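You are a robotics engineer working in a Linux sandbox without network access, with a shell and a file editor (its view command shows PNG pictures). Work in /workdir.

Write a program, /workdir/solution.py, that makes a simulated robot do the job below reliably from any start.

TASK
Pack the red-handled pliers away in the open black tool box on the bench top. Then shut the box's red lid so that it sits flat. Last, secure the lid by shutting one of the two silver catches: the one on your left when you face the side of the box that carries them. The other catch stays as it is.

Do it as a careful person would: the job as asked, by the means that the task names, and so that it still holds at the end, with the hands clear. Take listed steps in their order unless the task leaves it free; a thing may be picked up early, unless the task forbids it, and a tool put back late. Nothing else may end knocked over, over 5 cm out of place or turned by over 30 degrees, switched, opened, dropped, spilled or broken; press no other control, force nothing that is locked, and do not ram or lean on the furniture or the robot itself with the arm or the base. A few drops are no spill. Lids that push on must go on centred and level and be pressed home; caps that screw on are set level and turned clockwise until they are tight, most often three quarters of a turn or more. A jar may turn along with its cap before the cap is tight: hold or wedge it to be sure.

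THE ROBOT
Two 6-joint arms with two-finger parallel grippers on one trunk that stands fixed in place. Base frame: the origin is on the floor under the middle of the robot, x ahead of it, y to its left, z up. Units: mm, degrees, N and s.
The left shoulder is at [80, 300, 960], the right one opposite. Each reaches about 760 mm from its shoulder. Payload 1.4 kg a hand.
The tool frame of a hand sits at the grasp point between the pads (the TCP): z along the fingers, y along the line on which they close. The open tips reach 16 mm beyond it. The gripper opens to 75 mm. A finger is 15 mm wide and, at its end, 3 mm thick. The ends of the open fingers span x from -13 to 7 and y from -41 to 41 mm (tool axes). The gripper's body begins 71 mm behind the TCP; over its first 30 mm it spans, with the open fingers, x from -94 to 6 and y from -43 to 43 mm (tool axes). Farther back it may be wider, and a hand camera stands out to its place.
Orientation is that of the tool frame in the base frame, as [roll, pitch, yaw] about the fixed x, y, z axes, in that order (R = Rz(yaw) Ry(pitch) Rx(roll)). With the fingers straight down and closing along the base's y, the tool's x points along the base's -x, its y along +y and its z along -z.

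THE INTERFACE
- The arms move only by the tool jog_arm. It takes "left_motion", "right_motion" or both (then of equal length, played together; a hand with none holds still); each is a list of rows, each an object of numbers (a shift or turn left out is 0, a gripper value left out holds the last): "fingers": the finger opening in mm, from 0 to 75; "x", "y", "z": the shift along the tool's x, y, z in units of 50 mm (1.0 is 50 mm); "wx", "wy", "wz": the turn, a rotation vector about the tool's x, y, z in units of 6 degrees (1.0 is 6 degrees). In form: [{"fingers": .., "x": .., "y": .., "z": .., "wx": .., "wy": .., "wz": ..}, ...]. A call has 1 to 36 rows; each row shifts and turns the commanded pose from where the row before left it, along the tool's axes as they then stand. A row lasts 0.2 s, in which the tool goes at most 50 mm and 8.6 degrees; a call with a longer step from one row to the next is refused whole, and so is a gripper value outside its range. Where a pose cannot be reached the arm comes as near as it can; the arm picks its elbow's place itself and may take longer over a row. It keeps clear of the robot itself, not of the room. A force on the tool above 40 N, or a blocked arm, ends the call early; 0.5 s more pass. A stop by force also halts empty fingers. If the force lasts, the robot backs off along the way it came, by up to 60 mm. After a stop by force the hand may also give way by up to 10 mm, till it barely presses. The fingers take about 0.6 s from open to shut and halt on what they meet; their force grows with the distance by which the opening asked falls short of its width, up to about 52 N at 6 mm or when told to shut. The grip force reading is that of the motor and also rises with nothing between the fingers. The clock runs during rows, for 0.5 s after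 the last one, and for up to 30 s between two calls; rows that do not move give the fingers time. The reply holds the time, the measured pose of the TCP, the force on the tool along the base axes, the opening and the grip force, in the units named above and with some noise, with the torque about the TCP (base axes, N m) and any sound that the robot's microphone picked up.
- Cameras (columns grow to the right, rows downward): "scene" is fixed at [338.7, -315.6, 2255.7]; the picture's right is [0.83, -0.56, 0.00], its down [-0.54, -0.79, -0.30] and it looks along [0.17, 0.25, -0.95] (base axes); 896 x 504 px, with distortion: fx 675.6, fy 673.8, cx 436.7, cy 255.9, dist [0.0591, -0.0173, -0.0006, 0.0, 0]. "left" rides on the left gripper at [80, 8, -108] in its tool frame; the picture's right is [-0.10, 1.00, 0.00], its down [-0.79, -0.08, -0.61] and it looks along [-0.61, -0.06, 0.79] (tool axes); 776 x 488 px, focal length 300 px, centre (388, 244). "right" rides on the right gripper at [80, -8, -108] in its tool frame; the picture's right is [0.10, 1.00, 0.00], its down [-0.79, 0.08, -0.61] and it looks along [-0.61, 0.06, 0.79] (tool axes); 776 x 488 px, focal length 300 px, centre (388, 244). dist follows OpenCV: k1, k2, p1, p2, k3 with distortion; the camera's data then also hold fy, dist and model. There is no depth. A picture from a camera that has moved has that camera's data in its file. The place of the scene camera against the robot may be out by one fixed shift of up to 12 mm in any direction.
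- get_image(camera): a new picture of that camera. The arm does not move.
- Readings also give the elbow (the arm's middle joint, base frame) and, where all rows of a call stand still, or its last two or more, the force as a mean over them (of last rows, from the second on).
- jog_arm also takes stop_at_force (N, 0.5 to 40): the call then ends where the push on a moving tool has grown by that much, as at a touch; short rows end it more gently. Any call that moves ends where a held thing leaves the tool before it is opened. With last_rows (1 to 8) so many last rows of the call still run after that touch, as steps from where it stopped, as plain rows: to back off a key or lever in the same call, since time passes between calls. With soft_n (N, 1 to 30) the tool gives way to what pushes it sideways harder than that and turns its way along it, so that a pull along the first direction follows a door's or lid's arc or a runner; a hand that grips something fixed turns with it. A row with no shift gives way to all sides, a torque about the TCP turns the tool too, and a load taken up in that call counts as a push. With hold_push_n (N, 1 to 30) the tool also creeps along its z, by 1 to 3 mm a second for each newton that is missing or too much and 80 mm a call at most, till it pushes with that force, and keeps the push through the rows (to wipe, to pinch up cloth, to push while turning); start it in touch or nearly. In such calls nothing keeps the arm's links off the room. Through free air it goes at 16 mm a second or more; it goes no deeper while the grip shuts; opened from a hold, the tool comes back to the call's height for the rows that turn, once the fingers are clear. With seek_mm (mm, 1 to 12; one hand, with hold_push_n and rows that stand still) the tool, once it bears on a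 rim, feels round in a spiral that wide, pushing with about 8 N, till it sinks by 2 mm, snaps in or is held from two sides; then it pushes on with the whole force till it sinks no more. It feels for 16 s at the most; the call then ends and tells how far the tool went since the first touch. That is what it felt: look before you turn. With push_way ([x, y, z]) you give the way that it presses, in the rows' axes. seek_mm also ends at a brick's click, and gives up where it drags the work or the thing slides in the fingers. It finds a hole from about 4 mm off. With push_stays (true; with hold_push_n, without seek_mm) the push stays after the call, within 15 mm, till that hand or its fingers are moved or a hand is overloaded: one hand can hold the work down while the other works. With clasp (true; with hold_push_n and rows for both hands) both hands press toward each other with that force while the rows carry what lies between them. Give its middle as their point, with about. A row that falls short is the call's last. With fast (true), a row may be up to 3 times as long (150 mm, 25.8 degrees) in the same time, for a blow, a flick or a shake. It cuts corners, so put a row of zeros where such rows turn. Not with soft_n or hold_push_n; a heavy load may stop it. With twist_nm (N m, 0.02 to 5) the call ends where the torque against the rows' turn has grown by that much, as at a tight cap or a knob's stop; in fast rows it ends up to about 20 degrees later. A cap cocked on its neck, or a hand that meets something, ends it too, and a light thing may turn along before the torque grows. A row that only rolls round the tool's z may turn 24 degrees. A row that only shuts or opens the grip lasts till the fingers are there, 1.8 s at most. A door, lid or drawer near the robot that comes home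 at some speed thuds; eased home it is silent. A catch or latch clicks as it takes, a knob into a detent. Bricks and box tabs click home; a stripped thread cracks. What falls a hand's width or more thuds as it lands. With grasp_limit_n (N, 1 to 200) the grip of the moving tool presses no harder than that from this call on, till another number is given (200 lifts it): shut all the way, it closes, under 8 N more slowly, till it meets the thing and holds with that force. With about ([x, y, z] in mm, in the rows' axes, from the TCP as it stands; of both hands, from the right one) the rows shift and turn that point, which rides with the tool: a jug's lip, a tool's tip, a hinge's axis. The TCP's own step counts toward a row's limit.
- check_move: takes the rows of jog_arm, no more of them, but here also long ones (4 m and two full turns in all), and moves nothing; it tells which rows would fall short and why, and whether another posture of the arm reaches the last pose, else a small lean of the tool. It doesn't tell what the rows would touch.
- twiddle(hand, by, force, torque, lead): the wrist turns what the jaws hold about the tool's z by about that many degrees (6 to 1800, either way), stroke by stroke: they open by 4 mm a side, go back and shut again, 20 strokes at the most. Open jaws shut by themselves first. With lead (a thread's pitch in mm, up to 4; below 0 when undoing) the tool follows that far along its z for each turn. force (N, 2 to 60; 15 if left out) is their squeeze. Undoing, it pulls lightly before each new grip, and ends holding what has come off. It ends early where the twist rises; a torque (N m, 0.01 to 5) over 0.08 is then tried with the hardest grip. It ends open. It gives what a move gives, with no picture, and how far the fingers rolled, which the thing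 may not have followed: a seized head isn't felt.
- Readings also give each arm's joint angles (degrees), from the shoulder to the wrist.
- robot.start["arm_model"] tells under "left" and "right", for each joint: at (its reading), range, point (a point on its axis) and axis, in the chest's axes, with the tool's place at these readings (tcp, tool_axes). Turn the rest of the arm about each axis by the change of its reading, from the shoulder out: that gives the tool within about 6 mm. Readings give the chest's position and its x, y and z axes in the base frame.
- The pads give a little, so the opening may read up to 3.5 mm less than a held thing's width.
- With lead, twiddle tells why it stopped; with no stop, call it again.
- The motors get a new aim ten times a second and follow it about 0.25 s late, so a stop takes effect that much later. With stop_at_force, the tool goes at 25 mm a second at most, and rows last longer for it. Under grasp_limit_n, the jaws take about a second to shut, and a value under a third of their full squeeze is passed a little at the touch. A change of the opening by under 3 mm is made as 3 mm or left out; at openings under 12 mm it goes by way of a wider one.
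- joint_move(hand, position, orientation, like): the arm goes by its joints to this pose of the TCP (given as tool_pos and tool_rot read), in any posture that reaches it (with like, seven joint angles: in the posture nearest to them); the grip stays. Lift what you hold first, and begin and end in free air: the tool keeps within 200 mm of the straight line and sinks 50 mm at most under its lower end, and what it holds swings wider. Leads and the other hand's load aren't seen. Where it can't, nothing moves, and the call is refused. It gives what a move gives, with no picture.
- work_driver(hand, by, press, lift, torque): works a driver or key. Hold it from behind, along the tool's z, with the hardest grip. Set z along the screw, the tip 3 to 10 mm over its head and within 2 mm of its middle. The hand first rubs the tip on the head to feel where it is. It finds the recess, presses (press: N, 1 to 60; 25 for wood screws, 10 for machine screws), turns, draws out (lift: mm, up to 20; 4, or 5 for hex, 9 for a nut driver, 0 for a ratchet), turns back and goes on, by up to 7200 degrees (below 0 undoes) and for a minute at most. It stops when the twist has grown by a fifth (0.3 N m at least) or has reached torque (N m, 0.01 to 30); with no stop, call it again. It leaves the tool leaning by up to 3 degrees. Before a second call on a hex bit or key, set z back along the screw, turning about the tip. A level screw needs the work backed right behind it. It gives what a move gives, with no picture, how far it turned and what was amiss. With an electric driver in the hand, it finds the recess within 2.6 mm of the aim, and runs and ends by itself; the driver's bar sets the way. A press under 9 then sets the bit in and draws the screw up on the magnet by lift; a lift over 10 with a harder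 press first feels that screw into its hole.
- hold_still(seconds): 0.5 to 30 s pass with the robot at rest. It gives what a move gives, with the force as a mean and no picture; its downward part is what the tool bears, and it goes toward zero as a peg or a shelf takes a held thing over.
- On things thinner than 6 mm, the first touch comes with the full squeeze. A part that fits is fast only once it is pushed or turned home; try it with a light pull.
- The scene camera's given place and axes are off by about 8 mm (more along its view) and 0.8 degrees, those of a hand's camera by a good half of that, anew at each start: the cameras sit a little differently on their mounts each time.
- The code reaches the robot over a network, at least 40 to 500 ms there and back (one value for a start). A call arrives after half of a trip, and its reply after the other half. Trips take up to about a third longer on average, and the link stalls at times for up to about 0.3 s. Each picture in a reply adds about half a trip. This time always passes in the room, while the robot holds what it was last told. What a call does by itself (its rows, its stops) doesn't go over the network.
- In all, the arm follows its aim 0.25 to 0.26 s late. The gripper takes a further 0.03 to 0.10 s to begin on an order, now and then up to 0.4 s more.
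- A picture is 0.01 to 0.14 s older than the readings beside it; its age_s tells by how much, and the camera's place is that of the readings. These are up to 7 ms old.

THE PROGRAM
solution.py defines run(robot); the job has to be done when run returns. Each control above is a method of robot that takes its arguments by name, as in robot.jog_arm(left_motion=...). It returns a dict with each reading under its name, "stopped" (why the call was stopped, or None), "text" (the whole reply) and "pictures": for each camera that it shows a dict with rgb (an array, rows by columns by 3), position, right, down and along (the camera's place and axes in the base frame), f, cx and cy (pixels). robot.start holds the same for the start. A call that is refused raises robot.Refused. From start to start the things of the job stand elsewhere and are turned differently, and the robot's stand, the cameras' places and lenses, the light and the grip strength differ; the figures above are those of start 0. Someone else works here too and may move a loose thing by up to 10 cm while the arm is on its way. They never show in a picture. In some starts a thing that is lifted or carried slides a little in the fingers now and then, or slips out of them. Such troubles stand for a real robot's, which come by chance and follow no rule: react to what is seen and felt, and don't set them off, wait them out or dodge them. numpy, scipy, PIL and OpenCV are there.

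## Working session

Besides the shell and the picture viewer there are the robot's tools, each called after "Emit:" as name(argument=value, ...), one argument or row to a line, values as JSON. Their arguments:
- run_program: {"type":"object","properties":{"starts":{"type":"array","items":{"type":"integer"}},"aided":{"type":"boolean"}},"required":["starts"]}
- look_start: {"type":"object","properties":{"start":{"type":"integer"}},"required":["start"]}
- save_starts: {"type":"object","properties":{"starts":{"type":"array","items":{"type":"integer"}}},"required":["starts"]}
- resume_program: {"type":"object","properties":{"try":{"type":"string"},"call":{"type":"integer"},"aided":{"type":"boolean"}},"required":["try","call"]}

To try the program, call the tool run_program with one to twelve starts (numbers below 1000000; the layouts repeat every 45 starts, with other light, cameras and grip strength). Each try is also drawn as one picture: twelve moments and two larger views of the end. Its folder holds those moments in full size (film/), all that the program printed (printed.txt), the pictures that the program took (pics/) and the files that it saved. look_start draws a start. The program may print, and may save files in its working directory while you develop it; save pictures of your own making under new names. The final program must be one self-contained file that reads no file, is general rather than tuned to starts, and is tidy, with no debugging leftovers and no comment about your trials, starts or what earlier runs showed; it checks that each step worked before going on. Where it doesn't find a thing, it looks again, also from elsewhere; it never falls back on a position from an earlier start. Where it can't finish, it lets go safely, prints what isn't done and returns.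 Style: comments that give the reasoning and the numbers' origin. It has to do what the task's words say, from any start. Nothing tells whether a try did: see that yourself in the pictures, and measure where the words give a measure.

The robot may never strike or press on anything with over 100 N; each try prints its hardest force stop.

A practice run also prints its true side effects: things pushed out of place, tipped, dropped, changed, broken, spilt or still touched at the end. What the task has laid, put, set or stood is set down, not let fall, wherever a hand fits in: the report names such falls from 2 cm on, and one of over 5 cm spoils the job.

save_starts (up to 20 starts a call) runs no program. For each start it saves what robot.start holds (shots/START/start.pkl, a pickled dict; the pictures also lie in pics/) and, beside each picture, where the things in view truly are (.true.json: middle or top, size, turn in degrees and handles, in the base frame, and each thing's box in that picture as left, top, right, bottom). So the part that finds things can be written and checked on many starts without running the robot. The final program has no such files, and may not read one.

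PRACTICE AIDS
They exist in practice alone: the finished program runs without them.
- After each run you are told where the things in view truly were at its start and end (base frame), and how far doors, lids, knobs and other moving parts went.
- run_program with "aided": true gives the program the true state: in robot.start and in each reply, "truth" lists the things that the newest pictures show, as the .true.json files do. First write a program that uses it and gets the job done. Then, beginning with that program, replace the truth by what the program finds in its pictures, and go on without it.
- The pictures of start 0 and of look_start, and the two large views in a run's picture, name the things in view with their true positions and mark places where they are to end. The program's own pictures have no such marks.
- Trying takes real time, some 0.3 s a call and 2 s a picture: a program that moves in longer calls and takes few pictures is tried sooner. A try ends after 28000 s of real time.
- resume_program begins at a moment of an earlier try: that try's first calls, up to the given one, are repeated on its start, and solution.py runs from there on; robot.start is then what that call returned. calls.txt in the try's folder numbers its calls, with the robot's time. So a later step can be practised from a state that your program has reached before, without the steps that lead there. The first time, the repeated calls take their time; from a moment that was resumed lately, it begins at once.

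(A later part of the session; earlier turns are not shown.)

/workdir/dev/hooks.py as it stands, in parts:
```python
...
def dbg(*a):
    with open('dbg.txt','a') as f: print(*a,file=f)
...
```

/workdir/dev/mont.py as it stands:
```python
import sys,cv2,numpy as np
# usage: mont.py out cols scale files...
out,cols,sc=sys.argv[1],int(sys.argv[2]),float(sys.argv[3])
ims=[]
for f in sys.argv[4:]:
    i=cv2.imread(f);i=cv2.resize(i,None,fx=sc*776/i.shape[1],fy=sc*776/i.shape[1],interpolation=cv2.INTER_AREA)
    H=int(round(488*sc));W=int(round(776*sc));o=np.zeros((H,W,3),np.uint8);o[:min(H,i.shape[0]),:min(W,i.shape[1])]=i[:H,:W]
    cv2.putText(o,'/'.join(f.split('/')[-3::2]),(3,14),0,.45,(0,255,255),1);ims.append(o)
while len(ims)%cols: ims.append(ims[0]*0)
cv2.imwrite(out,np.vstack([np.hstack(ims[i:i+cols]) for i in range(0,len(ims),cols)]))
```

Emit:
run_program(
  starts=[1,2,6,7,8,9,11,12,16,19,24,28],
  aided=true,
)

```text
start 1: the program ran to its end; ended at 350 s after 155 calls; force stops 0; side effects: none; picture: runs/034_start1/film.png
truly, at the start (base frame, mm): pliers middle [684.0, -76.0, 868.0], turned 1.0 degrees; tool box top [708.0, 163.0, 863.0], turned 2.0 degrees; tool box lid middle [701.0, 338.0, 1078.0], turned to 105.0 degrees (shut 0.0, open 105.0); tool box left catch middle [602.0, 15.0, 939.0], turned to 90.0 degrees (shut 0.0, open 90.0); oily hose clamp middle [630.0, -376.0, 866.0], turned 0.0 degrees; oily hose clamp middle [630.0, -506.0, 866.0], turned 0.0 degrees; rubber mallet middle [600.0, 550.0, 889.0], turned -80.0 degrees; tool box middle [708.0, 163.0, 921.0], turned 2.0 degrees
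truly, at the end (base frame, mm): tool box lid middle [708.0, 159.0, 1026.0], turned to -0.0 degrees (shut 0.0, open 105.0); tool box left catch middle [601.0, 36.0, 985.0], turned to 3.6 degrees (shut 0.0, open 90.0); oily hose clamp middle [630.0, -376.0, 866.0], turned 0.0 degrees; rubber mallet middle [600.0, 550.0, 889.0], turned -80.0 degrees; oily hose clamp middle [630.0, -506.0, 866.0], turned 0.0 degrees; greasy bearing middle [550.0, -650.0, 866.0], turned 0.0 degrees
truly, parts that move: tool box lid turns from 0 (shut) to 105 (open) degrees: 105 at the start, -0 to 105 on the way, -0 at the end; tool box left catch turns from 0 (shut) to 90 (open) degrees: 90 at the start, 3.3 to 90 on the way, 3.6 at the end; tool box right catch turns from 0 (shut) to 90 (open) degrees: 90 at the start, 90 to 90 on the way, 90 at the end; ultrasonic bath timer knob turns from 0 (shut) to 270 (open) degrees: 0 at the start, 0 to 0 on the way, 0 at the end
Not done: shutting the left catch. Reason: the catch did not click home.

start 2: the program ran to its end; ended at 280 s after 120 calls; force stops 0; side effects: none; picture: runs/034_start2/film.png
truly, at the start (base frame, mm): pliers middle [691.0, -287.0, 868.0], turned -6.0 degrees; tool box top [692.0, -43.0, 863.0], turned 10.0 degrees; tool box lid middle [663.0, 130.0, 1078.0], turned to 105.0 degrees (shut 0.0, open 105.0); tool box left catch middle [605.0, -203.0, 939.0], turned to 90.0 degrees (shut 0.0, open 90.0); rubber mallet middle [650.0, 350.0, 889.0], turned -80.0 degrees; tool box middle [692.0, -43.0, 921.0], turned 10.0 degrees; oily hose clamp middle [680.0, -576.0, 866.0], turned 0.0 degrees; vice screw bar middle [465.0, 700.0, 906.0], turned to -0.0 degrees (shut 0.0, open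 200.0); vice jaw middle [540.0, 700.0, 930.0], slid to -0.0 (shut 0.0, open 80.0)
truly, at the end (base frame, mm): tool box lid middle [698.0, -37.0, 1026.0], turned to -0.0 degrees (shut 0.0, open 105.0); tool box left catch middle [603.0, -168.0, 986.0], turned to 0.0 degrees (shut 0.0, open 90.0); rubber mallet middle [650.0, 350.0, 889.0], turned -80.0 degrees; vice screw bar middle [465.0, 700.0, 906.0], turned to -0.0 degrees (shut 0.0, open 200.0)
truly, parts that move: tool box lid turns from 0 (shut) to 105 (open) degrees: 105 at the start, -0 to 105 on the way, -0 at the end; tool box left catch turns from 0 (shut) to 90 (open) degrees: 90 at the start, -0 to 90 on the way, 0 at the end; vice screw bar turns from 0 (shut) to 200 (open) degrees: -0 at the start, -0 to -0 on the way, -0 at the end; vice jaw slides from 0 (shut) to 80 (open) mm: -0 at the start, -0 to -0 on the way, -0 at the end; tool box right catch turns from 0 (shut) to 90 (open) degrees: 90 at the start, 90 to 90 on the way, 90 at the end

start 6: the program ran to its end; ended at 397 s after 164 calls; force stops 0; side effects: none; picture: runs/034_start6/film.png
truly, at the start (base frame, mm): pliers middle [634.0, -146.0, 868.0], turned -62.0 degrees; tool box top [720.0, 82.0, 863.0], turned -6.0 degrees; tool box lid middle [738.0, 257.0, 1078.0], turned to 105.0 degrees (shut 0.0, open 105.0); tool box left catch middle [594.0, -49.0, 939.0], turned to 90.0 degrees (shut 0.0, open 90.0); oily hose clamp middle [680.0, -476.0, 866.0], turned 0.0 degrees; rubber mallet middle [650.0, 450.0, 889.0], turned -80.0 degrees; oily hose clamp middle [680.0, -606.0, 866.0], turned 0.0 degrees
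truly, at the end (base frame, mm): tool box lid middle [720.0, 77.0, 1026.0], turned to -0.0 degrees (shut 0.0, open 105.0); tool box left catch middle [597.0, -28.0, 986.0], turned to 0.0 degrees (shut 0.0, open 90.0); rubber mallet middle [650.0, 450.0, 889.0], turned -80.0 degrees
truly, parts that move: tool box lid turns from 0 (shut) to 105 (open) degrees: 105 at the start, -0 to 105 on the way, -0 at the end; tool box left catch turns from 0 (shut) to 90 (open) degrees: 90 at the start, -0 to 90 on the way, 0 at the end; tool box right catch turns from 0 (shut) to 90 (open) degrees: 90 at the start, 90 to 90 on the way, 90 at the end

start 7: the program ran to its end; ended at 368 s after 160 calls; force stops 0; side effects: none; picture: runs/034_start7/film.png
truly, at the start (base frame, mm): pliers middle [759.0, -294.0, 868.0], turned 150.0 degrees; tool box top [717.0, 66.0, 863.0], turned -9.0 degrees; tool box lid middle [746.0, 239.0, 1078.0], turned to 105.0 degrees (shut 0.0, open 105.0); tool box left catch middle [583.0, -57.0, 939.0], turned to 90.0 degrees (shut 0.0, open 90.0); rubber mallet middle [600.0, 400.0, 889.0], turned -80.0 degrees; oily hose clamp middle [630.0, -526.0, 866.0], turned 0.0 degrees; tool box middle [717.0, 66.0, 921.0], turned -9.0 degrees; oily hose clamp middle [630.0, -656.0, 866.0], turned 0.0 degrees
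truly, at the end (base frame, mm): tool box lid middle [717.0, 62.0, 1026.0], turned to -0.0 degrees (shut 0.0, open 105.0); tool box left catch middle [583.0, -59.0, 948.0], turned to 76.0 degrees (shut 0.0, open 90.0); rubber mallet middle [600.0, 400.0, 889.0], turned -80.0 degrees; oily hose clamp middle [630.0, -526.0, 866.0], turned 0.0 degrees
truly, parts that move: tool box lid turns from 0 (shut) to 105 (open) degrees: 105 at the start, -0 to 105 on the way, -0 at the end; tool box left catch turns from 0 (shut) to 90 (open) degrees: 90 at the start, 75.2 to 90 on the way, 76 at the end; tool box right catch turns from 0 (shut) to 90 (open) degrees: 90 at the start, 90 to 90 on the way, 90 at the end; vice screw bar turns from 0 (shut) to 200 (open) degrees: -0 at the start, -0 to -0 on the way, -0 at the end; ultrasonic bath timer knob turns from 0 (shut) to 270 (open) degrees: 0 at the start, 0 to 0 on the way, 0 at the end; ultrasonic bath power button slides from 0 (shut) to 2 (open) mm: -0 at the start, -0 to -0 on the way, -0 at the end
Not done: shutting the left catch. Reason: the catch did not click home.

start 8: the program ran to its end; ended at 373 s after 155 calls; force stops 0; side effects: none; picture: runs/034_start8/film.png
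truly, at the start (base frame, mm): pliers middle [748.0, -181.0, 868.0], turned -82.0 degrees; tool box top [697.0, 152.0, 863.0], turned 1.0 degrees; tool box lid middle [693.0, 327.0, 1078.0], turned to 105.0 degrees (shut 0.0, open 105.0); tool box left catch middle [589.0, 6.0, 939.0], turned to 90.0 degrees (shut 0.0, open 90.0); oily hose clamp middle [680.0, -426.0, 866.0], turned 0.0 degrees; rubber mallet middle [650.0, 500.0, 889.0], turned -80.0 degrees; oily hose clamp middle [680.0, -556.0, 866.0], turned 0.0 degrees; tool box middle [697.0, 152.0, 921.0], turned 1.0 degrees; greasy bearing middle [600.0, -700.0, 866.0], turned 0.0 degrees
truly, at the end (base frame, mm): tool box lid middle [697.0, 147.0, 1026.0], turned to -0.0 degrees (shut 0.0, open 105.0); tool box left catch middle [589.0, 3.0, 945.0], turned to 80.7 degrees (shut 0.0, open 90.0); rubber mallet middle [650.0, 500.0, 889.0], turned -80.0 degrees; oily hose clamp middle [680.0, -426.0, 866.0], turned 0.0 degrees
truly, parts that move: tool box lid turns from 0 (shut) to 105 (open) degrees: 105 at the start, -0 to 105 on the way, -0 at the end; tool box left catch turns from 0 (shut) to 90 (open) degrees: 90 at the start, 79.8 to 90 on the way, 80.7 at the end; tool box right catch turns from 0 (shut) to 90 (open) degrees: 90 at the start, 90 to 90 on the way, 90 at the end; ultrasonic bath timer knob turns from 0 (shut) to 270 (open) degrees: 0 at the start, 0 to 0 on the way, 0 at the end; ultrasonic bath power button slides from 0 (shut) to 2 (open) mm: -0 at the start, -0 to -0 on the way, -0 at the end
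Not done: shutting the left catch. Reason: the catch did not click home.

start 9: the program ran to its end; ended at 253 s after 111 calls; force stops 0; side effects: none; picture: runs/034_start9/film.png
truly, at the start (base frame, mm): pliers middle [591.0, -258.0, 868.0], turned -106.0 degrees; tool box top [667.0, 71.0, 863.0], turned 7.0 degrees; tool box lid middle [645.0, 245.0, 1078.0], turned to 105.0 degrees (shut 0.0, open 105.0); tool box left catch middle [574.0, -85.0, 939.0], turned to 90.0 degrees (shut 0.0, open 90.0); oily hose clamp middle [630.0, -426.0, 866.0], turned 0.0 degrees; rubber mallet middle [600.0, 500.0, 889.0], turned -80.0 degrees; oily hose clamp middle [630.0, -556.0, 866.0], turned 0.0 degrees; tool box middle [667.0, 71.0, 921.0], turned 7.0 degrees
truly, at the end (base frame, mm): tool box lid middle [667.0, 68.0, 1026.0], turned to -0.0 degrees (shut 0.0, open 105.0); tool box left catch middle [571.0, -62.0, 986.0], turned to 0.0 degrees (shut 0.0, open 90.0); oily hose clamp middle [630.0, -426.0, 866.0], turned 0.0 degrees; rubber mallet middle [600.0, 500.0, 889.0], turned -80.0 degrees; oily hose clamp middle [630.0, -556.0, 866.0], turned 0.0 degrees
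truly, parts that move: tool box lid turns from 0 (shut) to 105 (open) degrees: 105 at the start, -0 to 105 on the way, -0 at the end; tool box left catch turns from 0 (shut) to 90 (open) degrees: 90 at the start, -0 to 90 on the way, 0 at the end; tool box right catch turns from 0 (shut) to 90 (open) degrees: 90 at the start, 90 to 90 on the way, 90 at the end

start 11: the program ran to its end; ended at 369 s after 159 calls; force stops 0; side effects: none; picture: runs/034_start11/film.png
truly, at the start (base frame, mm): pliers middle [594.0, -200.0, 868.0], turned -58.0 degrees; tool box top [685.0, 46.0, 863.0], turned 0.0 degrees; tool box lid middle [685.0, 221.0, 1078.0], turned to 105.0 degrees (shut 0.0, open 105.0); tool box left catch middle [573.0, -97.0, 939.0], turned to 90.0 degrees (shut 0.0, open 90.0); rubber mallet middle [650.0, 500.0, 889.0], turned -80.0 degrees; oily hose clamp middle [680.0, -426.0, 866.0], turned 0.0 degrees; tool box middle [685.0, 46.0, 921.0], turned 0.0 degrees; oily hose clamp middle [680.0, -556.0, 866.0], turned 0.0 degrees; greasy bearing middle [600.0, -700.0, 866.0], turned 0.0 degrees
truly, at the end (base frame, mm): tool box lid middle [685.0, 40.0, 1026.0], turned to -0.0 degrees (shut 0.0, open 105.0); tool box left catch middle [574.0, -77.0, 986.0], turned to 0.0 degrees (shut 0.0, open 90.0); rubber mallet middle [650.0, 500.0, 889.0], turned -80.0 degrees
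truly, parts that move: tool box lid turns from 0 (shut) to 105 (open) degrees: 105 at the start, -0 to 105 on the way, -0 at the end; tool box left catch turns from 0 (shut) to 90 (open) degrees: 90 at the start, -0 to 90 on the way, 0 at the end; tool box right catch turns from 0 (shut) to 90 (open) degrees: 90 at the start, 90 to 90 on the way, 90 at the end

start 12: the program ran to its end; ended at 281 s after 113 calls; force stops 0; side effects: none; picture: runs/034_start12/film.png
truly, at the start (base frame, mm): pliers middle [640.0, -130.0, 868.0], turned -17.0 degrees; tool box top [684.0, 144.0, 863.0], turned 0.0 degrees; tool box lid middle [683.0, 319.0, 1078.0], turned to 105.0 degrees (shut 0.0, open 105.0); tool box left catch middle [573.0, 0.0, 939.0], turned to 90.0 degrees (shut 0.0, open 90.0); oily hose clamp middle [630.0, -426.0, 866.0], turned 0.0 degrees; rubber mallet middle [600.0, 500.0, 889.0], turned -80.0 degrees; oily hose clamp middle [630.0, -556.0, 866.0], turned 0.0 degrees; tool box middle [684.0, 144.0, 921.0], turned 0.0 degrees; greasy bearing middle [550.0, -700.0, 866.0], turned 0.0 degrees
truly, at the end (base frame, mm): pliers middle [569.0, -127.0, 868.0], turned -57.0 degrees; tool box top [684.0, 144.0, 863.0], turned 0.0 degrees; tool box lid middle [683.0, 319.0, 1078.0], turned to 105.0 degrees (shut 0.0, open 105.0); tool box left catch middle [573.0, 0.0, 939.0], turned to 90.0 degrees (shut 0.0, open 90.0); rubber mallet middle [600.0, 500.0, 889.0], turned -80.0 degrees; oily hose clamp middle [630.0, -426.0, 866.0], turned 0.0 degrees
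truly, parts that move: tool box lid turns from 0 (shut) to 105 (open) degrees: 105 at the start, 105 to 105 on the way, 105 at the end; tool box left catch turns from 0 (shut) to 90 (open) degrees: 90 at the start, 90 to 90 on the way, 90 at the end; tool box right catch turns from 0 (shut) to 90 (open) degrees: 90 at the start, 90 to 90 on the way, 90 at the end
Not done: packing the pliers, shutting the lid, shutting the left catch. Reason: the pliers are not in the box.

start 16: the program ran to its end; ended at 221 s after 105 calls; force stops 0; side effects: none; picture: runs/034_start16/film.png
truly, at the start (base frame, mm): pliers middle [578.0, -380.0, 868.0], turned -1.0 degrees; tool box top [675.0, -14.0, 863.0], turned -26.0 degrees; tool box lid middle [753.0, 143.0, 1078.0], turned to 105.0 degrees (shut 0.0, open 105.0); tool box left catch middle [511.0, -92.0, 939.0], turned to 90.0 degrees (shut 0.0, open 90.0); rubber mallet middle [600.0, 450.0, 889.0], turned -80.0 degrees; greasy bearing middle [550.0, -750.0, 866.0], turned 0.0 degrees; oily hose clamp middle [630.0, -606.0, 866.0], turned 0.0 degrees; oily hose clamp middle [630.0, -476.0, 866.0], turned 0.0 degrees; greasy bearing middle [550.0, -810.0, 866.0], turned 0.0 degrees; steel angle bracket middle [810.0, 360.0, 885.0], turned -70.0 degrees; tool box middle [675.0, -14.0, 921.0], turned -26.0 degrees
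truly, at the end (base frame, mm): pliers middle [713.0, 6.0, 872.0], turned -1.0 degrees; tool box top [675.0, -15.0, 863.0], turned -26.0 degrees; tool box lid middle [753.0, 143.0, 1078.0], turned to 105.0 degrees (shut 0.0, open 105.0); tool box left catch middle [511.0, -93.0, 939.0], turned to 90.0 degrees (shut 0.0, open 90.0); rubber mallet middle [600.0, 450.0, 889.0], turned -80.0 degrees; oily hose clamp middle [630.0, -476.0, 866.0], turned 0.0 degrees
truly, parts that move: tool box lid turns from 0 (shut) to 105 (open) degrees: 105 at the start, 70.6 to 105 on the way, 105 at the end; tool box left catch turns from 0 (shut) to 90 (open) degrees: 90 at the start, 90 to 90 on the way, 90 at the end; tool box right catch turns from 0 (shut) to 90 (open) degrees: 90 at the start, 90 to 90 on the way, 90 at the end
Not done: shutting the lid, shutting the left catch. Reason: a finger does not come out from under the lid.

start 19: the program ran to its end; ended at 404 s after 175 calls; force stops 0; side effects: none; picture: runs/034_start19/film.png
truly, at the start (base frame, mm): pliers middle [759.0, -187.0, 868.0], turned 122.0 degrees; tool box top [682.0, 131.0, 863.0], turned 22.0 degrees; tool box lid middle [617.0, 294.0, 1078.0], turned to 105.0 degrees (shut 0.0, open 105.0); tool box left catch middle [630.0, -43.0, 939.0], turned to 90.0 degrees (shut 0.0, open 90.0); oily hose clamp middle [630.0, -376.0, 866.0], turned 0.0 degrees; oily hose clamp middle [630.0, -506.0, 866.0], turned 0.0 degrees; rubber mallet middle [600.0, 550.0, 889.0], turned -80.0 degrees; tool box middle [682.0, 131.0, 921.0], turned 22.0 degrees
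truly, at the end (base frame, mm): tool box lid middle [688.0, 135.0, 1026.0], turned to -0.0 degrees (shut 0.0, open 105.0); tool box left catch middle [634.0, -17.0, 986.0], turned to 0.0 degrees (shut 0.0, open 90.0); rubber mallet middle [600.0, 550.0, 889.0], turned -80.0 degrees; oily hose clamp middle [630.0, -376.0, 866.0], turned 0.0 degrees; oily hose clamp middle [630.0, -506.0, 866.0], turned 0.0 degrees; greasy bearing middle [550.0, -650.0, 866.0], turned 0.0 degrees
truly, parts that move: tool box lid turns from 0 (shut) to 105 (open) degrees: 105 at the start, -0 to 105 on the way, -0 at the end; tool box left catch turns from 0 (shut) to 90 (open) degrees: 90 at the start, -0 to 90 on the way, 0 at the end; tool box right catch turns from 0 (shut) to 90 (open) degrees: 90 at the start, 90 to 90 on the way, 90 at the end; ultrasonic bath timer knob turns from 0 (shut) to 270 (open) degrees: 0 at the start, 0 to 0 on the way, 0 at the end; ultrasonic bath power button slides from 0 (shut) to 2 (open) mm: -0 at the start, -0 to -0 on the way, -0 at the end

start 24: the program ran to its end; ended at 269 s after 119 calls; force stops 0; side effects: none; picture: runs/034_start24/film.png
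truly, at the start (base frame, mm): pliers middle [737.0, -442.0, 868.0], turned 87.0 degrees; tool box top [684.0, -38.0, 863.0], turned 4.0 degrees; tool box lid middle [670.0, 137.0, 1078.0], turned to 105.0 degrees (shut 0.0, open 105.0); tool box left catch middle [584.0, -189.0, 939.0], turned to 90.0 degrees (shut 0.0, open 90.0); rubber mallet middle [600.0, 450.0, 889.0], turned -80.0 degrees; greasy bearing middle [550.0, -750.0, 866.0], turned 0.0 degrees; oily hose clamp middle [630.0, -606.0, 866.0], turned 0.0 degrees; oily hose clamp middle [630.0, -476.0, 866.0], turned 0.0 degrees; greasy bearing middle [550.0, -810.0, 866.0], turned 0.0 degrees; tool box middle [684.0, -38.0, 921.0], turned 4.0 degrees
truly, at the end (base frame, mm): tool box lid middle [687.0, -24.0, 1026.0], turned to -0.0 degrees (shut 0.0, open 105.0); tool box left catch middle [576.0, -142.0, 986.0], turned to 0.0 degrees (shut 0.0, open 90.0); rubber mallet middle [600.0, 450.0, 889.0], turned -80.0 degrees; oily hose clamp middle [630.0, -476.0, 866.0], turned 0.0 degrees
truly, parts that move: tool box lid turns from 0 (shut) to 105 (open) degrees: 105 at the start, -0 to 105 on the way, -0 at the end; tool box left catch turns from 0 (shut) to 90 (open) degrees: 90 at the start, -0 to 90 on the way, 0 at the end; tool box right catch turns from 0 (shut) to 90 (open) degrees: 90 at the start, 90 to 90 on the way, 90 at the end; ultrasonic bath timer knob turns from 0 (shut) to 270 (open) degrees: 0 at the start, 0 to 0 on the way, 0 at the end; ultrasonic bath power button slides from 0 (shut) to 2 (open) mm: -0 at the start, -0 to -0 on the way, -0 at the end; spray bottle trigger turns from 0 (shut) to 20 (open) degrees: -0 at the start, -0 to -0 on the way, -0 at the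 end

start 28: the program ran to its end; ended at 268 s after 96 calls; force stops 0; side effects: none; picture: runs/034_start28/film.png
truly, at the start (base frame, mm): pliers middle [624.0, -259.0, 868.0], turned 47.0 degrees; tool box top [714.0, 10.0, 863.0], turned 14.0 degrees; tool box lid middle [672.0, 180.0, 1078.0], turned to 105.0 degrees (shut 0.0, open 105.0); tool box left catch middle [640.0, -156.0, 939.0], turned to 90.0 degrees (shut 0.0, open 90.0); rubber mallet middle [650.0, 450.0, 889.0], turned -80.0 degrees; oily hose clamp middle [680.0, -476.0, 866.0], turned 0.0 degrees; oily hose clamp middle [680.0, -606.0, 866.0], turned 0.0 degrees; tool box middle [714.0, 10.0, 921.0], turned 14.0 degrees
truly, at the end (base frame, mm): tool box lid middle [713.0, 23.0, 1026.0], turned to -0.0 degrees (shut 0.0, open 105.0); tool box left catch middle [621.0, -110.0, 986.0], turned to 0.0 degrees (shut 0.0, open 90.0); rubber mallet middle [650.0, 450.0, 889.0], turned -80.0 degrees
truly, parts that move: tool box lid turns from 0 (shut) to 105 (open) degrees: 105 at the start, -0 to 105 on the way, -0 at the end; tool box left catch turns from 0 (shut) to 90 (open) degrees: 90 at the start, -0 to 90 on the way, 0 at the end; tool box right catch turns from 0 (shut) to 90 (open) degrees: 90 at the start, 90 to 90 on the way, 90 at the end
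```

```bash
cd /workdir; cat > sh2.sh <<'EOF'
#!/bin/bash
# sh2.sh run from-pattern lines [width]
f=/workdir/runs/$1/dbg.txt; a=$(grep -n -m1 "$2" $f | cut -d: -f1)
tail -n +${a:-1} $f | grep -v "KEPT\|settle 0x" | head -n $3 | sed -e 's/dq \[[^]]*\]//' -e 's/array//g' -e 's/np.float64//' -e 's/  */ /g' -e 's/, (\[[^]]*\]))/)/' -e 's/tcp-in-box //' -e 's/\.0\([],) ]\)/\1/g' | cut -c1-${4:-135}
EOF
chmod +x sh2.sh; ./sh2.sh 034_start7 "== hold_box" 36; echo; ./sh2.sh 034_start8 "== raise_catch" 10;  echo; ./sh2.sh 034_start16 "== take_lid" 22
```

```text
== hold_box #99
 #100 grip left (50,) {} -> 49.9 0.0
 #101 t=243 l to [ 593.8 224.5 1050.8] err [-1.9 1. -0.4] F [5, 0.7, 3.1] w 49.9 
 #102 look left True (49, 87) tries 1 box [720.4 76.6 -8. ] moved [-0.3 -0.1 -1.1] [-1.4 0.5 -0.5 1.3 -0.9 1.6]
 #103 t=245 l to [ 610.4 199.7 1031.9] err [ 0.9 0.6 -1.5] F [-1.7, -0.4, -0.9] w 49.9 
 #104 t=247 l to [ 614.8 192.6 1026.5] err [-1.9 3. 1.5] F [-11.2, 1.6, 1.6] w 49.9 ('push', [-0, -2, -4])
 #105 truth pliers@[719, 40, 872]/-32.0/1 x lid=-0 catch=90 ol box@[717, 66, 921]/-9.0/0
== raise_catch #105 [77.7 72.6 69.5 79.3 88.6]
 #106 grip right (0,) {} -> 0 37.2
 #107 t=253 r to [ 564.7 -124. 931.3] err [ 6.9 1.5 25.5] F [-5.8, -0.1, 1.2] w 0 
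 #108 look right True (69, 76) tries 1 box [721.6 78.6 -7.8] moved [-2.6 -1.9 -0.3] [ 1.2 -0.2 -0. -2.1 0.6 0.1]
 #109 t=256 r to [586.1 -68.7 913.3] err [ 10. -10. 34.9] F [-9.6, -5.7, 2.3] w 0 
 #110 t=260 r to [589.3 -46.6 994.9] err [ 3.1 1.1 27.1] F [-4.5, -1.6, 0.1] w 0 
 #111 t=262 r to [587.4 -60.5 993.9] err [ 3. 2.6 21.6] F [2.4, 0.8, 0.6] w 0 
 #112 truth x lid=-0 catch=78.4 ol box@[717, 66, 921]/-9.0/0
== press_catch #112 [77.7 72.6 69.5 79.3 88.6]
 #113 t=264 r to [ 587. -63.6 1010.7] err [ 1.7 2.3 20.4] F [3.5, -0.2, -1.3] w 0 
 #114 t=267 r to [ 588.8 -50.8 1011.6] err [-0.4 6.6 27.9] F [-5.4, -0.2, 0.2] w 0 ('push', [0, 1, 0])
 #115 t=270 r to [587.2 -62.1 988.4] err [ 2.4 3.2 29. ] F [0.1, 0.1, 2] w 0 
 #116 t=273 r to [589. -49.2 989.4] err [ 1.3 6.3 28.5] F [-5.6, -1.4, -0.4] w 0 ('push', [0, 1, 0])
 #117 t=275 r to [587.3 -61.7 983.5] err [ 4.8 2.8 30.6] F [0.3, 0.9, 2.4] w 0 
 #118 t=279 r to [589. -48.9 984.4] err [-0.1 5.3 25.3] F [-5.2, -1.6, 1.3] w 0 ('push', [0, 1, 0])
 #119 t=281 r to [ 588.9 -43.6 1009.7] err [-4. 17.4 8.3] F [2, -0.6, -1.4] w 0 ('push', [1, 5, 0])
 #120 t=282 r to [ 584.9 -26.2 1018. ] err [2.6 1.2 8.2] F [1.1, -0.1, -2.1] w 0 
 #121 t=284 r to [ 570.2 -73.9 1017.4] err [ 1.8 2.6 20. ] F [2.1, -0.2, -0.9] w 0 
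 #122 truth x lid=-0 catch=79 ol box@[717, 66, 921]/-9.0/0
 #123 t=286 l to [ 613.9 194.1 1028. ] err [0.6 0. 5.4] F [-8.3, -0.9, -2.4] w 49.9 
 #124 t=289 l to [ 591.7 229.9 1054.9] err [-0.3 -0.7 -6. ] F [1.5, -0.3, -1.2] w 49.9 
 #125 t=293 r to [ 270. -340. 1010.] err [-0.2 5.8 -5.2] F [2.1, 0.3, 2.1] w 0 
 #126 t=298 l to [ 432.5 187. 1151. ] err [-0.6 0.9 -0.9] F [-0.9, 1.2, -1.9] w 49.9 
 #127 look left True (107, 142) tries 1 box [718.9 77.8 -7.8] moved [ 2.3 1.4 -0.3] [-1.5 0.5 -0.4 1.3 -0.8 1.7]
 #128 fit_lid True 0 [(107, 142), (38, 178), (29, 152), (41, 166)] [718.7 77.8 -7.8]
== hold_box #128
 #129 grip left (50,) {} -> 49.9 0.0
 #130 t=304 l to [ 592.6 225.5 1050.9] err [ 1.3 -1.5 0.8] F [-2.2, -1.3, 1] w 49.9 
 #131 look left True (50, 86) tries 1 box [718.7 77.6 -7.8] moved [-0. 0.2 0.1] [-1.5 0.5 -0.4 1.3 -0.9 1.7]

== raise_catch #97 [77.5 72.5 69.7 80.3 94.6]
 #98 grip right (0,) {} -> 0 38.8
 #99 t=245 r to [578.6 -74.3 931.3] err [10.2 -0.1 30.1] F [-8, -0.8, 0.7] w 0 
 #100 look right True (72, 75) tries 1 box [697.1 147.5 1.6] moved [ 1.9 3.7 -2.4] [ 1.2 0.2 -0.2 1.4 3.7 -5.8]
 #101 t=248 r to [587.6 -19.9 913.3] err [ 14.3 -10.5 38.8] F [-7.8, -6.6, 4] w 0 
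 #102 t=252 r to [587.3 2.4 993.8] err [ 4.5 -1.3 31. ] F [-7.2, -2.1, 0.4] w 0 
 #103 t=254 r to [587.7 -11.6 992.8] err [ 4.3 0.7 23.5] F [3.9, 1.7, 0.5] w 0 
 #104 truth x lid=-0 catch=81.2 ol box@[697, 151, 921]/2.0/0
== press_catch #104 [77.5 72.5 69.7 80.3 94.6]
 #105 t=256 r to [ 587.8 -14.8 1009.6] err [ 3.3 1. 21. ] F [8.1, 1.1, -1.6] w 0 

== take_lid #68
 #69 grip left (75,) {} -> 75.1 0.2
 #70 t=165 l to [ 521.9 257.8 1125.4] err [-0.7 -0.1 -0.3] F [0.5, 0.6, 2.6] w 75.1 
 #71 look left True (28, 33) tries 1 box [670.3 -8. -26.2] moved [ 0.7 0.5 -0.1] [ 0.6 0.1 0.3 1.8 2.2 -4.8]
 #72 t=167 l to [ 539.2 249.1 1125.4] err [-0.8 -0.3 -2.8] F [-4.2, 0.7, -2.9] w 75.1 
 #74 settle 2x err [ 0. 0.1 -0.8]
 #75 t=173 l to [ 570.7 233.7 1125.4] err [-0.7 0.1 -1.1] F [-3.9, 0.6, -0.9] w 75.1 
 #76 grip left (0, 10) {} -> 55.1 11.1
 #77 truth pliers@[713, 7, 872]/-1.0/1 x lid=105 catch=90 ol box@[675, -14, 921]/-26.0/0
== lower_lid #77 [-49.8 -0. -0. ]
 #78 ['left'] STOP/TEXT None ['left hand out of reach, approached as far as the arm can: row 12 (row 12: the arm would meet the other a
 #78 t=179 l to [ 482. 53.2 1065.9] err [47.6 97.7 72.2] F [4.3, 0.5, 2.3] w 54.9 ('push', [0, 1, 2])
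 #79 grip left (75,) {} -> 74.9 0.2
 #80 ['left'] STOP/TEXT None ['left hand out of reach, approached as far as the arm can: row 2 (row 2: the arm would meet the other arm
 #80 t=181 l to [ 489. 34.7 1041.9] err [ 41.6 118.4 96.3] F [3.2, 2.2, 2.3] w 74.9 ('push', [0, 0, 3])
 #81 ['left'] STOP/TEXT None ['left hand out of reach, approached as far as the arm can: row 2 (row 2: the arm would meet the other arm
 #82 ['left'] STOP/TEXT None ['left hand out of reach, approached as far as the arm can: row 1 (row 1: the arm would meet the other arm
 #83 ['left'] STOP/TEXT None ['left hand out of reach, approached as far as the arm can: row 1 (row 1: the arm would meet the other arm
 #84 ['left'] STOP/TEXT None ['left hand out of reach, approached as far as the arm can: row 2 (row 2: the arm would meet the other arm
 #84 settle 4x err [ 41.6 118.7 96.4]
 #85 ['left'] STOP/TEXT None ['left hand out of reach, approached as far as the arm can: row 2 (row 2: the arm would meet the other arm
 #85 t=186 l to [ 453.1 55.7 1059.2] err [77.4 97.7 79.1] F [3.3, 2.7, 0.6] w 74.9 ('push', [0, 0, 3])
```

```bash
cd /workdir && ./sh2.sh 033_start0 "== pick_up" 12; ./sh2.sh 034_start12 "== pick_up" 14;  grep -E "== pick|== nudge|left the tool|truth pliers" runs/034_start12/dbg.txt | cut -c1-70 | paste - - - | cut -c1-230 | head -8; for r in runs/034_start*; do echo $r $(grep -E "== pick|== nudge|left the tool|== hand|== lay" $r/dbg.txt | sed -e 's/.*left the tool.*/SLIP/' -e 's/== //; s/#[0-9]*//; s/\.//g; s/  */ /g' | tr '\n' ' ' | cut -c1-220); done
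```

```text
== pick_up #24 [ 58. 180. 43. -10.]
 #25 grip right ((50.0808210840938),) {} -> 49.9 0.0
 #26 t=66 r to [ 546.7 -296.3 909.7] err [-3. -1.5 -2.1] F [-7.1, 2.6, 0.1] w 49.9 
 #27 look right True (93, 100) tries 1 box [679. -47.7 2.7] moved [1.9 1.3 0.8] [-0.7 0.4 -0.5 2.4 2.7 1.5]
 #27 pliers True (54, 80) tries 25 [ 611.7 -258.2 -151.9] 0 [([610, -237, 868], -150)]
 #28 t=72 r to [ 545.6 -296.9 909.7] err [-0.9 0.1 -0.9] F [-2.8, 0.7, 1] w 49.9 
 #29 t=74 r to [ 554.3 -290. 872.1] err [-1. -1.9 9. ] F [-2.2, -1, 4.8] w 49.9 
 #30 t=76 r to [ 553.2 -291.8 881.2] err [-0.3 -0.9 0. ] F [1.6, -0.7, 5] w 49.9 ('push', [0, 0, -2])
 #31 grip right (0,) {} -> 23.9 52.1
 #32 ['right'] STOP/TEXT stopped in row 10 (right hand): the held thing left the tool; the commanded pose is now the measured one []
 #32 t=80 r to [ 545.6 -296.9 909.7] err [5.8 0.5 8.8] F [1.6, 0.4, -2.5] w 0 
 #33 grip right (0,) {} -> 0 38.6
== pick_up #24 [-26. 0. 32. 4.]
 #25 grip right ((75),) {} -> 75 0.1
 #26 t=69 r to [ 600.7 -103.1 913.1] err [-2. -2. 0.] F [-5.5, -2, -0.7] w 75 
 #27 look right True (44, 57) tries 1 box [683.9 154.4 1.6] moved [-1.2 4. 0.6] [ 1.3 -0.1 -0.1 -1. 1.1 1.2]
 #27 pliers True (48, 71) tries 17 [ 566.3 -115.6 295. ] 25 [([550, -134, 868], -53)]
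 #28 truth pliers@[550, -134, 868]/-53.0/1 x lid=105 catch=90 ol box@[684, 144, 921]/0.0/0
 #29 t=78 r to [ 523.2 -171.4 1006. ] err [-1.3 -0.5 0.3] F [-0.2, -0.6, 1.1] w 75 
 #30 look right True (45, 55) tries 1 box [684.3 155.8 1.7] moved [ 0.9 -0.9 0.2] [ 1.2 -0. -0.1 -1.4 1.1 1.2]
 #30 pliers True (84, 92) tries 1 [ 566.7 -114. 295. ] 26 [([550, -134, 868], -53)]
== pick_up #30 [58. 0. 38. 10.]
 #31 grip right ((55.473760927304596),) {} -> 56.1 0.0
 #32 t=85 r to [ 581.1 -152.6 911.2] err [-0.7 -0.4 1.9] F [-0.7, -0.2, 1.8] w 56.1 
 #33 look right False (0, 0) tries 1 box [684.3 155.8 1.7] moved [0. 0. 0.] [ 1.2 -0. -0.1 -1.5 1.1 1.2]
 #33 pliers False (34, 59) tries 17 [ 566.7 -114. 295. ] 26 [([550, -134, 868], -53)]
== pick_up #24 [-26.   0.  32.   4.]	 #28 truth pliers@[550, -134, 868]/-53.0/1 x lid=105.0 catch=90.0 ol b	== pick_up #30 [58.  0. 38. 10.]
 #34 truth pliers@[550, -134, 868]/-53.0/1 x lid=105.0 catch=90.0 ol b	== pick_up #36 [58.  0. 38. 10.]	 #40 truth pliers@[550, -134, 868]/-53.0/1 x lid=105.0 catch=90.0 ol b
== pick_up #42 [58.  0. 38. 10.]	 #46 truth pliers@[550, -134, 868]/-53.0/1 x lid=105.0 catch=90.0 ol b	== pick_up #48 [58.  0. 38. 10.]
 #58 truth pliers@[569, -127, 868]/-57.0/1 x lid=105.0 catch=90.0 ol b	== pick_up #60 [58.  0. 38. 10.]	 #64 truth pliers@[569, -127, 868]/-57.0/1 x lid=105.0 catch=90.0 ol b
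== pick_up #66 [58.  0. 38. 10.]	 #70 truth pliers@[569, -127, 868]/-57.0/1 x lid=105.0 catch=90.0 ol b	== pick_up #72 [58.  0. 38. 10.]
 #76 truth pliers@[569, -127, 868]/-57.0/1 x lid=105.0 catch=90.0 ol b	== pick_up #78 [58.  0. 38. 10.]	 #82 truth pliers@[569, -127, 868]/-57.0/1 x lid=105.0 catch=90.0 ol b
== pick_up #84 [58.  0. 38. 10.]	 #88 truth pliers@[569, -127, 868]/-57.0/1 x lid=105.0 catch=90.0 ol b	== pick_up #90 [58.  0. 38. 10.]
 #94 truth pliers@[569, -127, 868]/-57.0/1 x lid=105.0 catch=90.0 ol b	== pick_up #96 [58.  0. 38. 10.]	 #100 truth pliers@[569, -127, 868]/-57.0/1 x lid=105.0 catch=90.0 ol 
runs/034_start1 nudge [ 1 -22 40] [ 0 48 90] pick_up [-46 0 38 4] hand_over 0 lay_in_box left SLIP
runs/034_start11 nudge [-1 60 65] [ 0 40 0] pick_up [58 0 38 10] pick_up [58 0 38 10] hand_over 180 lay_in_box left SLIP SLIP
runs/034_start12 pick_up [-26 0 32 4] pick_up [58 0 38 10] pick_up [58 0 38 10] pick_up [58 0 38 10] pick_up [58 0 38 10] pick_up [58 0 38 10] pick_up [58 0 38 10] pick_up [58 0 38 10] pick_up [58 0 38 10] pick_up [58 0 38 10] pick_up [5
runs/034_start16 pick_up [-46 0 38 0] SLIP pick_up [-46 0 38 0] lay_in_box right
runs/034_start19 nudge [-1 36 95] [ 18 48 -90] pick_up [ 58 180 38 0] hand_over 180 SLIP pick_up [ 58 180 38 -10] hand_over 180 lay_in_box left SLIP
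runs/034_start2 nudge [ 1 -22 40] [35 48 90] pick_up [-26 0 32 4] lay_in_box right
runs/034_start24 nudge [-1 60 65] [ 18 48 -90] pick_up [ 58 180 38 -10] lay_in_box right
runs/034_start28 pick_up [-46 0 38 0] lay_in_box right
runs/034_start6 nudge [ 1 36 95] [ 0 40 45] pick_up [ 58 180 38 0] pick_up [ 58 180 38 0] hand_over 0 lay_in_box left SLIP
runs/034_start7 nudge [-1 60 40] [ 0 48 -45] pick_up [ 58 180 43 0] hand_over 0 lay_in_box left
runs/034_start8 nudge [ 1 36 95] [ 18 53 -90] pick_up [ 58 180 38 0] hand_over 0 lay_in_box left
runs/034_start9 pick_up [-46 180 38 4] lay_in_box right
```

```bash
cd /workdir && for s in 1 11 19 6 16; do echo "--- $s"; grep -B3 -A4 "left the tool" runs/034_start$s/dbg.txt | sed -e 's/dq \[[^]]*\]//' -e 's/array//g; s/  */ /g; s/; the commanded pose.*\[/ [/; s/\.0\([],) ]\)/\1/g' | grep -v KEPT| cut -c1-125; done; ls runs/034_start12/*pliers.jpg | head -8; python3 dev/mont.py /tmp/m.png 3 0.62 runs/034_start12/v0{27,33}_pliers.jpg runs/033_start0/v027_pliers.jpg $(ls runs/034_start19/*load.jpg) $(ls runs/034_start11/*load.jpg)
```

```text
--- 1
 #142 t=321 r to [ 600.9 9.5 1004.3] err [-3.3 1.5 9.2] F [-10, -3.2, 0.1] w 0 ('push', [-0, 1, 0])
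 #143 t=323 r to [ 597.6 11. 1013.5] err [-1. 1.8 0.8] F [0.9, -4, -0.8] w 0 ('push', [-0, 5, 0])
 #144 squeeze ('left', 12, ([-112.6, 88.6, 160.5])) ('right', 10, ([-115.7, -126.3, 155.1]))
 #145 ['left', 'right'] STOP/TEXT stopped in row 3 (left hand): the held thing left the tool []
 #145 squeeze ('left', 18, ([-111.6, 88.7, 163.3])) ('right', 16, ([-115.3, -127.8, 155. ]))
 #146 t=329 r to [ 597. 11.5 1014. ] err [ 0.4 -0.4 0.1] F [-0.3, -1.7, -0.5] w 0 
 #147 t=331 r to [ 591.7 -38.2 1014.3] err [-0.4 4. -5.8] F [12.6, 3.2, -2.8] w 0 
 #148 truth x lid=-0 catch=3.6 ol box@[708, 163, 921]/2.0/0
--- 11
 #120 t=285 r to [ 566.7 -72.6 1017.4] err [0. 0.1 2.5] F [1, -1.6, -3.2] w 0 
 #121 t=287 r to [ 556.2 -121.4 1018.1] err [ 0.5 2.3 17.7] F [5.6, 0.4, -1.1] w 0 
 #122 truth x lid=-0 catch=81.4 ol box@[685, 44, 921]/0.0/0
 #123 ['left'] STOP/TEXT stopped in row 5 (left hand): the held thing left the tool []
 #123 t=289 l to [ 563.8 148. 1029.3] err [-0.6 1.3 6.4] F [1.8, -0.3, 0.7] w 50.2 
 #124 t=291 l to [ 563.2 149.3 1035.7] err [ 0.1 0.1 -0.2] F [0.1, 0.2, 0.3] w 49.8 
 #125 t=293 l to [ 548.8 184.1 1060.5] err [ 0. -1.4 -0. ] F [-6.5, -1.1, -3.9] w 49.8 
 #126 t=298 r to [ 270. -340. 1010.] err [-3. -0.8 0.5] F [1.8, -0.2, 0.8] w 0 
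--
 #151 t=352 r to [ 571.9 -92.8 1012.9] err [ 0.1 -1. -0.5] F [4.5, -1.2, -0.2] w 0 
 #152 t=355 r to [ 563. -141.3 1020.9] err [ 2.2 0.4 -4. ] F [6.1, -1.7, 0.1] w 0 
 #153 truth x lid=-0 catch=0 ol box@[685, 44, 921]/0.0/0
 #154 ['left'] STOP/TEXT stopped in row 5 (left hand): the held thing left the tool []
 #154 t=357 l to [ 564.6 149.6 1027.5] err [0.7 1.7 1.5] F [0.4, 1, 0.4] w 50.2 
 #155 t=359 l to [ 565.3 151.3 1028.9] err [-0. 0.1 -0.1] F [-0.8, -0.2, 0.1] w 50.2 
 #156 t=361 l to [ 549.2 185.9 1058.3] err [-1. -0.8 0.3] F [-6.8, -0.6, -3.1] w 49.8 
 #157 t=365 r to [ 270. -340. 1010.] err [-1.5 0.4 0.3] F [2, 0.7, 1.9] w 0 
--- 19
== hand_over #49 180 
 #50 grip left (75,) {} -> 75 0.1
 #51 ['right'] STOP/TEXT stopped in row 12 (right hand): the held thing left the tool []
 #51 t=127 r to [ 542.9 -163.5 1081.2] err [100.6 -2.4 -41.9] F [2.2, 0.4, 0] w 0 
 #52 grip right (0,) {} -> 0 40.8
 #53 truth pliers@[664, -141, 868]/176.0/1 x lid=105 catch=90 ol box@[682, 131, 921]/22.0/0
 #54 t=132 r to [ 649.2 -257. 984.8] err [-0.4 1.7 1.8] F [7.6, -0.4, 2.8] w 0 
--
 #155 t=363 r to [ 616.9 -122.5 929.4] err [-3. 6.8 5.3] F [-3.1, -0.8, 1.7] w 0 
 #156 look right True (80, 83, ([ 0.1, 0.6, -0.2, -0.2, 0. , -0. , 0. ])) tries 1 box [683.9 128.1 22. ] tcp-in-box moved [-0
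 #157 t=366 r to [634.6 -66.7 913. ] err [-4.4 -9.2 14.1] F [-9.7, -7.1, 2.8] w 0 
 #158 ['right'] STOP/TEXT stopped in row 10 (left hand): the held thing left the tool []
 #158 t=369 r to [627.6 -46.4 994.2] err [ 2.7 -25. -30.5] F [2, -0.5, -1] w 0 
 #159 t=371 r to [632.9 -59.3 993.2] err [-0.5 -2. 1.5] F [-8.9, -2.7, 0.8] w 0 
 #160 truth x lid=-0 catch=19.1 ol box@[687, 139, 921]/24.0/0
== press_catch #160 [50.2 74.2 71. 59.5 92.5]
--- 6
 #156 t=380 r to [ 582. -93.7 1016.6] err [-2.1 -1.7 0.8] F [5.7, 0.6, -1.7] w 0 
 #157 truth x lid=-0 catch=0 ol box@[720, 81, 921]/-6.0/0
 #158 t=382 l to [ 615.4 192.4 1027.5] err [2.5 1.1 1.4] F [4.4, 2.2, 2.1] w 50.2 
 #159 ['left'] STOP/TEXT stopped in row 3 (left hand): the held thing left the tool []
 #159 t=384 l to [ 591.7 227.9 1053.5] err [ 23.6 -31. -25. ] F [-0.8, -0.6, 0.3] w 49.9 
 #160 t=385 l to [ 615.3 196.9 1028.5] err [-0. -0. 0.1] F [0.8, 0.1, -0.7] w 49.9 
 #161 t=387 l to [ 591.7 227.9 1053.5] err [ 0.6 0.9 -2.1] F [-5, -1, -3.2] w 49.9 
 #162 t=392 r to [ 270. -340. 1010.] err [ 0.5 -0.2 -1. ] F [2.7, -0.3, 2.3] w 0 
--- 16
 #36 t=86 r to [ 523.2 -370.2 872.9] err [ 1.5 -0. 4.2] F [-0.2, 0, 2] w 75.1 
 #37 t=88 r to [ 524.7 -370.2 877. ] err [-0.4 -0.3 -0.7] F [2.1, -0.3, 6.3] w 74.9 ('push', [0, 0, -2])
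 #38 grip right (0,) {} -> 54.2 55.1
 #39 ['right'] STOP/TEXT stopped in row 11 (right hand): the held thing left the tool []
 #39 t=92 r to [ 513.4 -370.1 911.5] err [ 9.1 -0.9 10.2] F [1.4, 0, -2.2] w 0 
 #40 grip right (0,) {} -> 0 42.5
 #41 truth pliers@[563, -378, 868]/-4.0/1 x lid=105 catch=90 ol box@[675, -14, 921]/-26.0/0
 #42 t=100 r to [ 492.8 -403. 991.7] err [-0.3 0.5 0.4] F [0.8, -0.2, 1.4] w 0 
runs/034_start12/v022_pliers.jpg
runs/034_start12/v024_pliers.jpg
runs/034_start12/v027_pliers.jpg
runs/034_start12/v030_pliers.jpg
runs/034_start12/v033_pliers.jpg
runs/034_start12/v036_pliers.jpg
runs/034_start12/v039_pliers.jpg
runs/034_start12/v042_pliers.jpg
```

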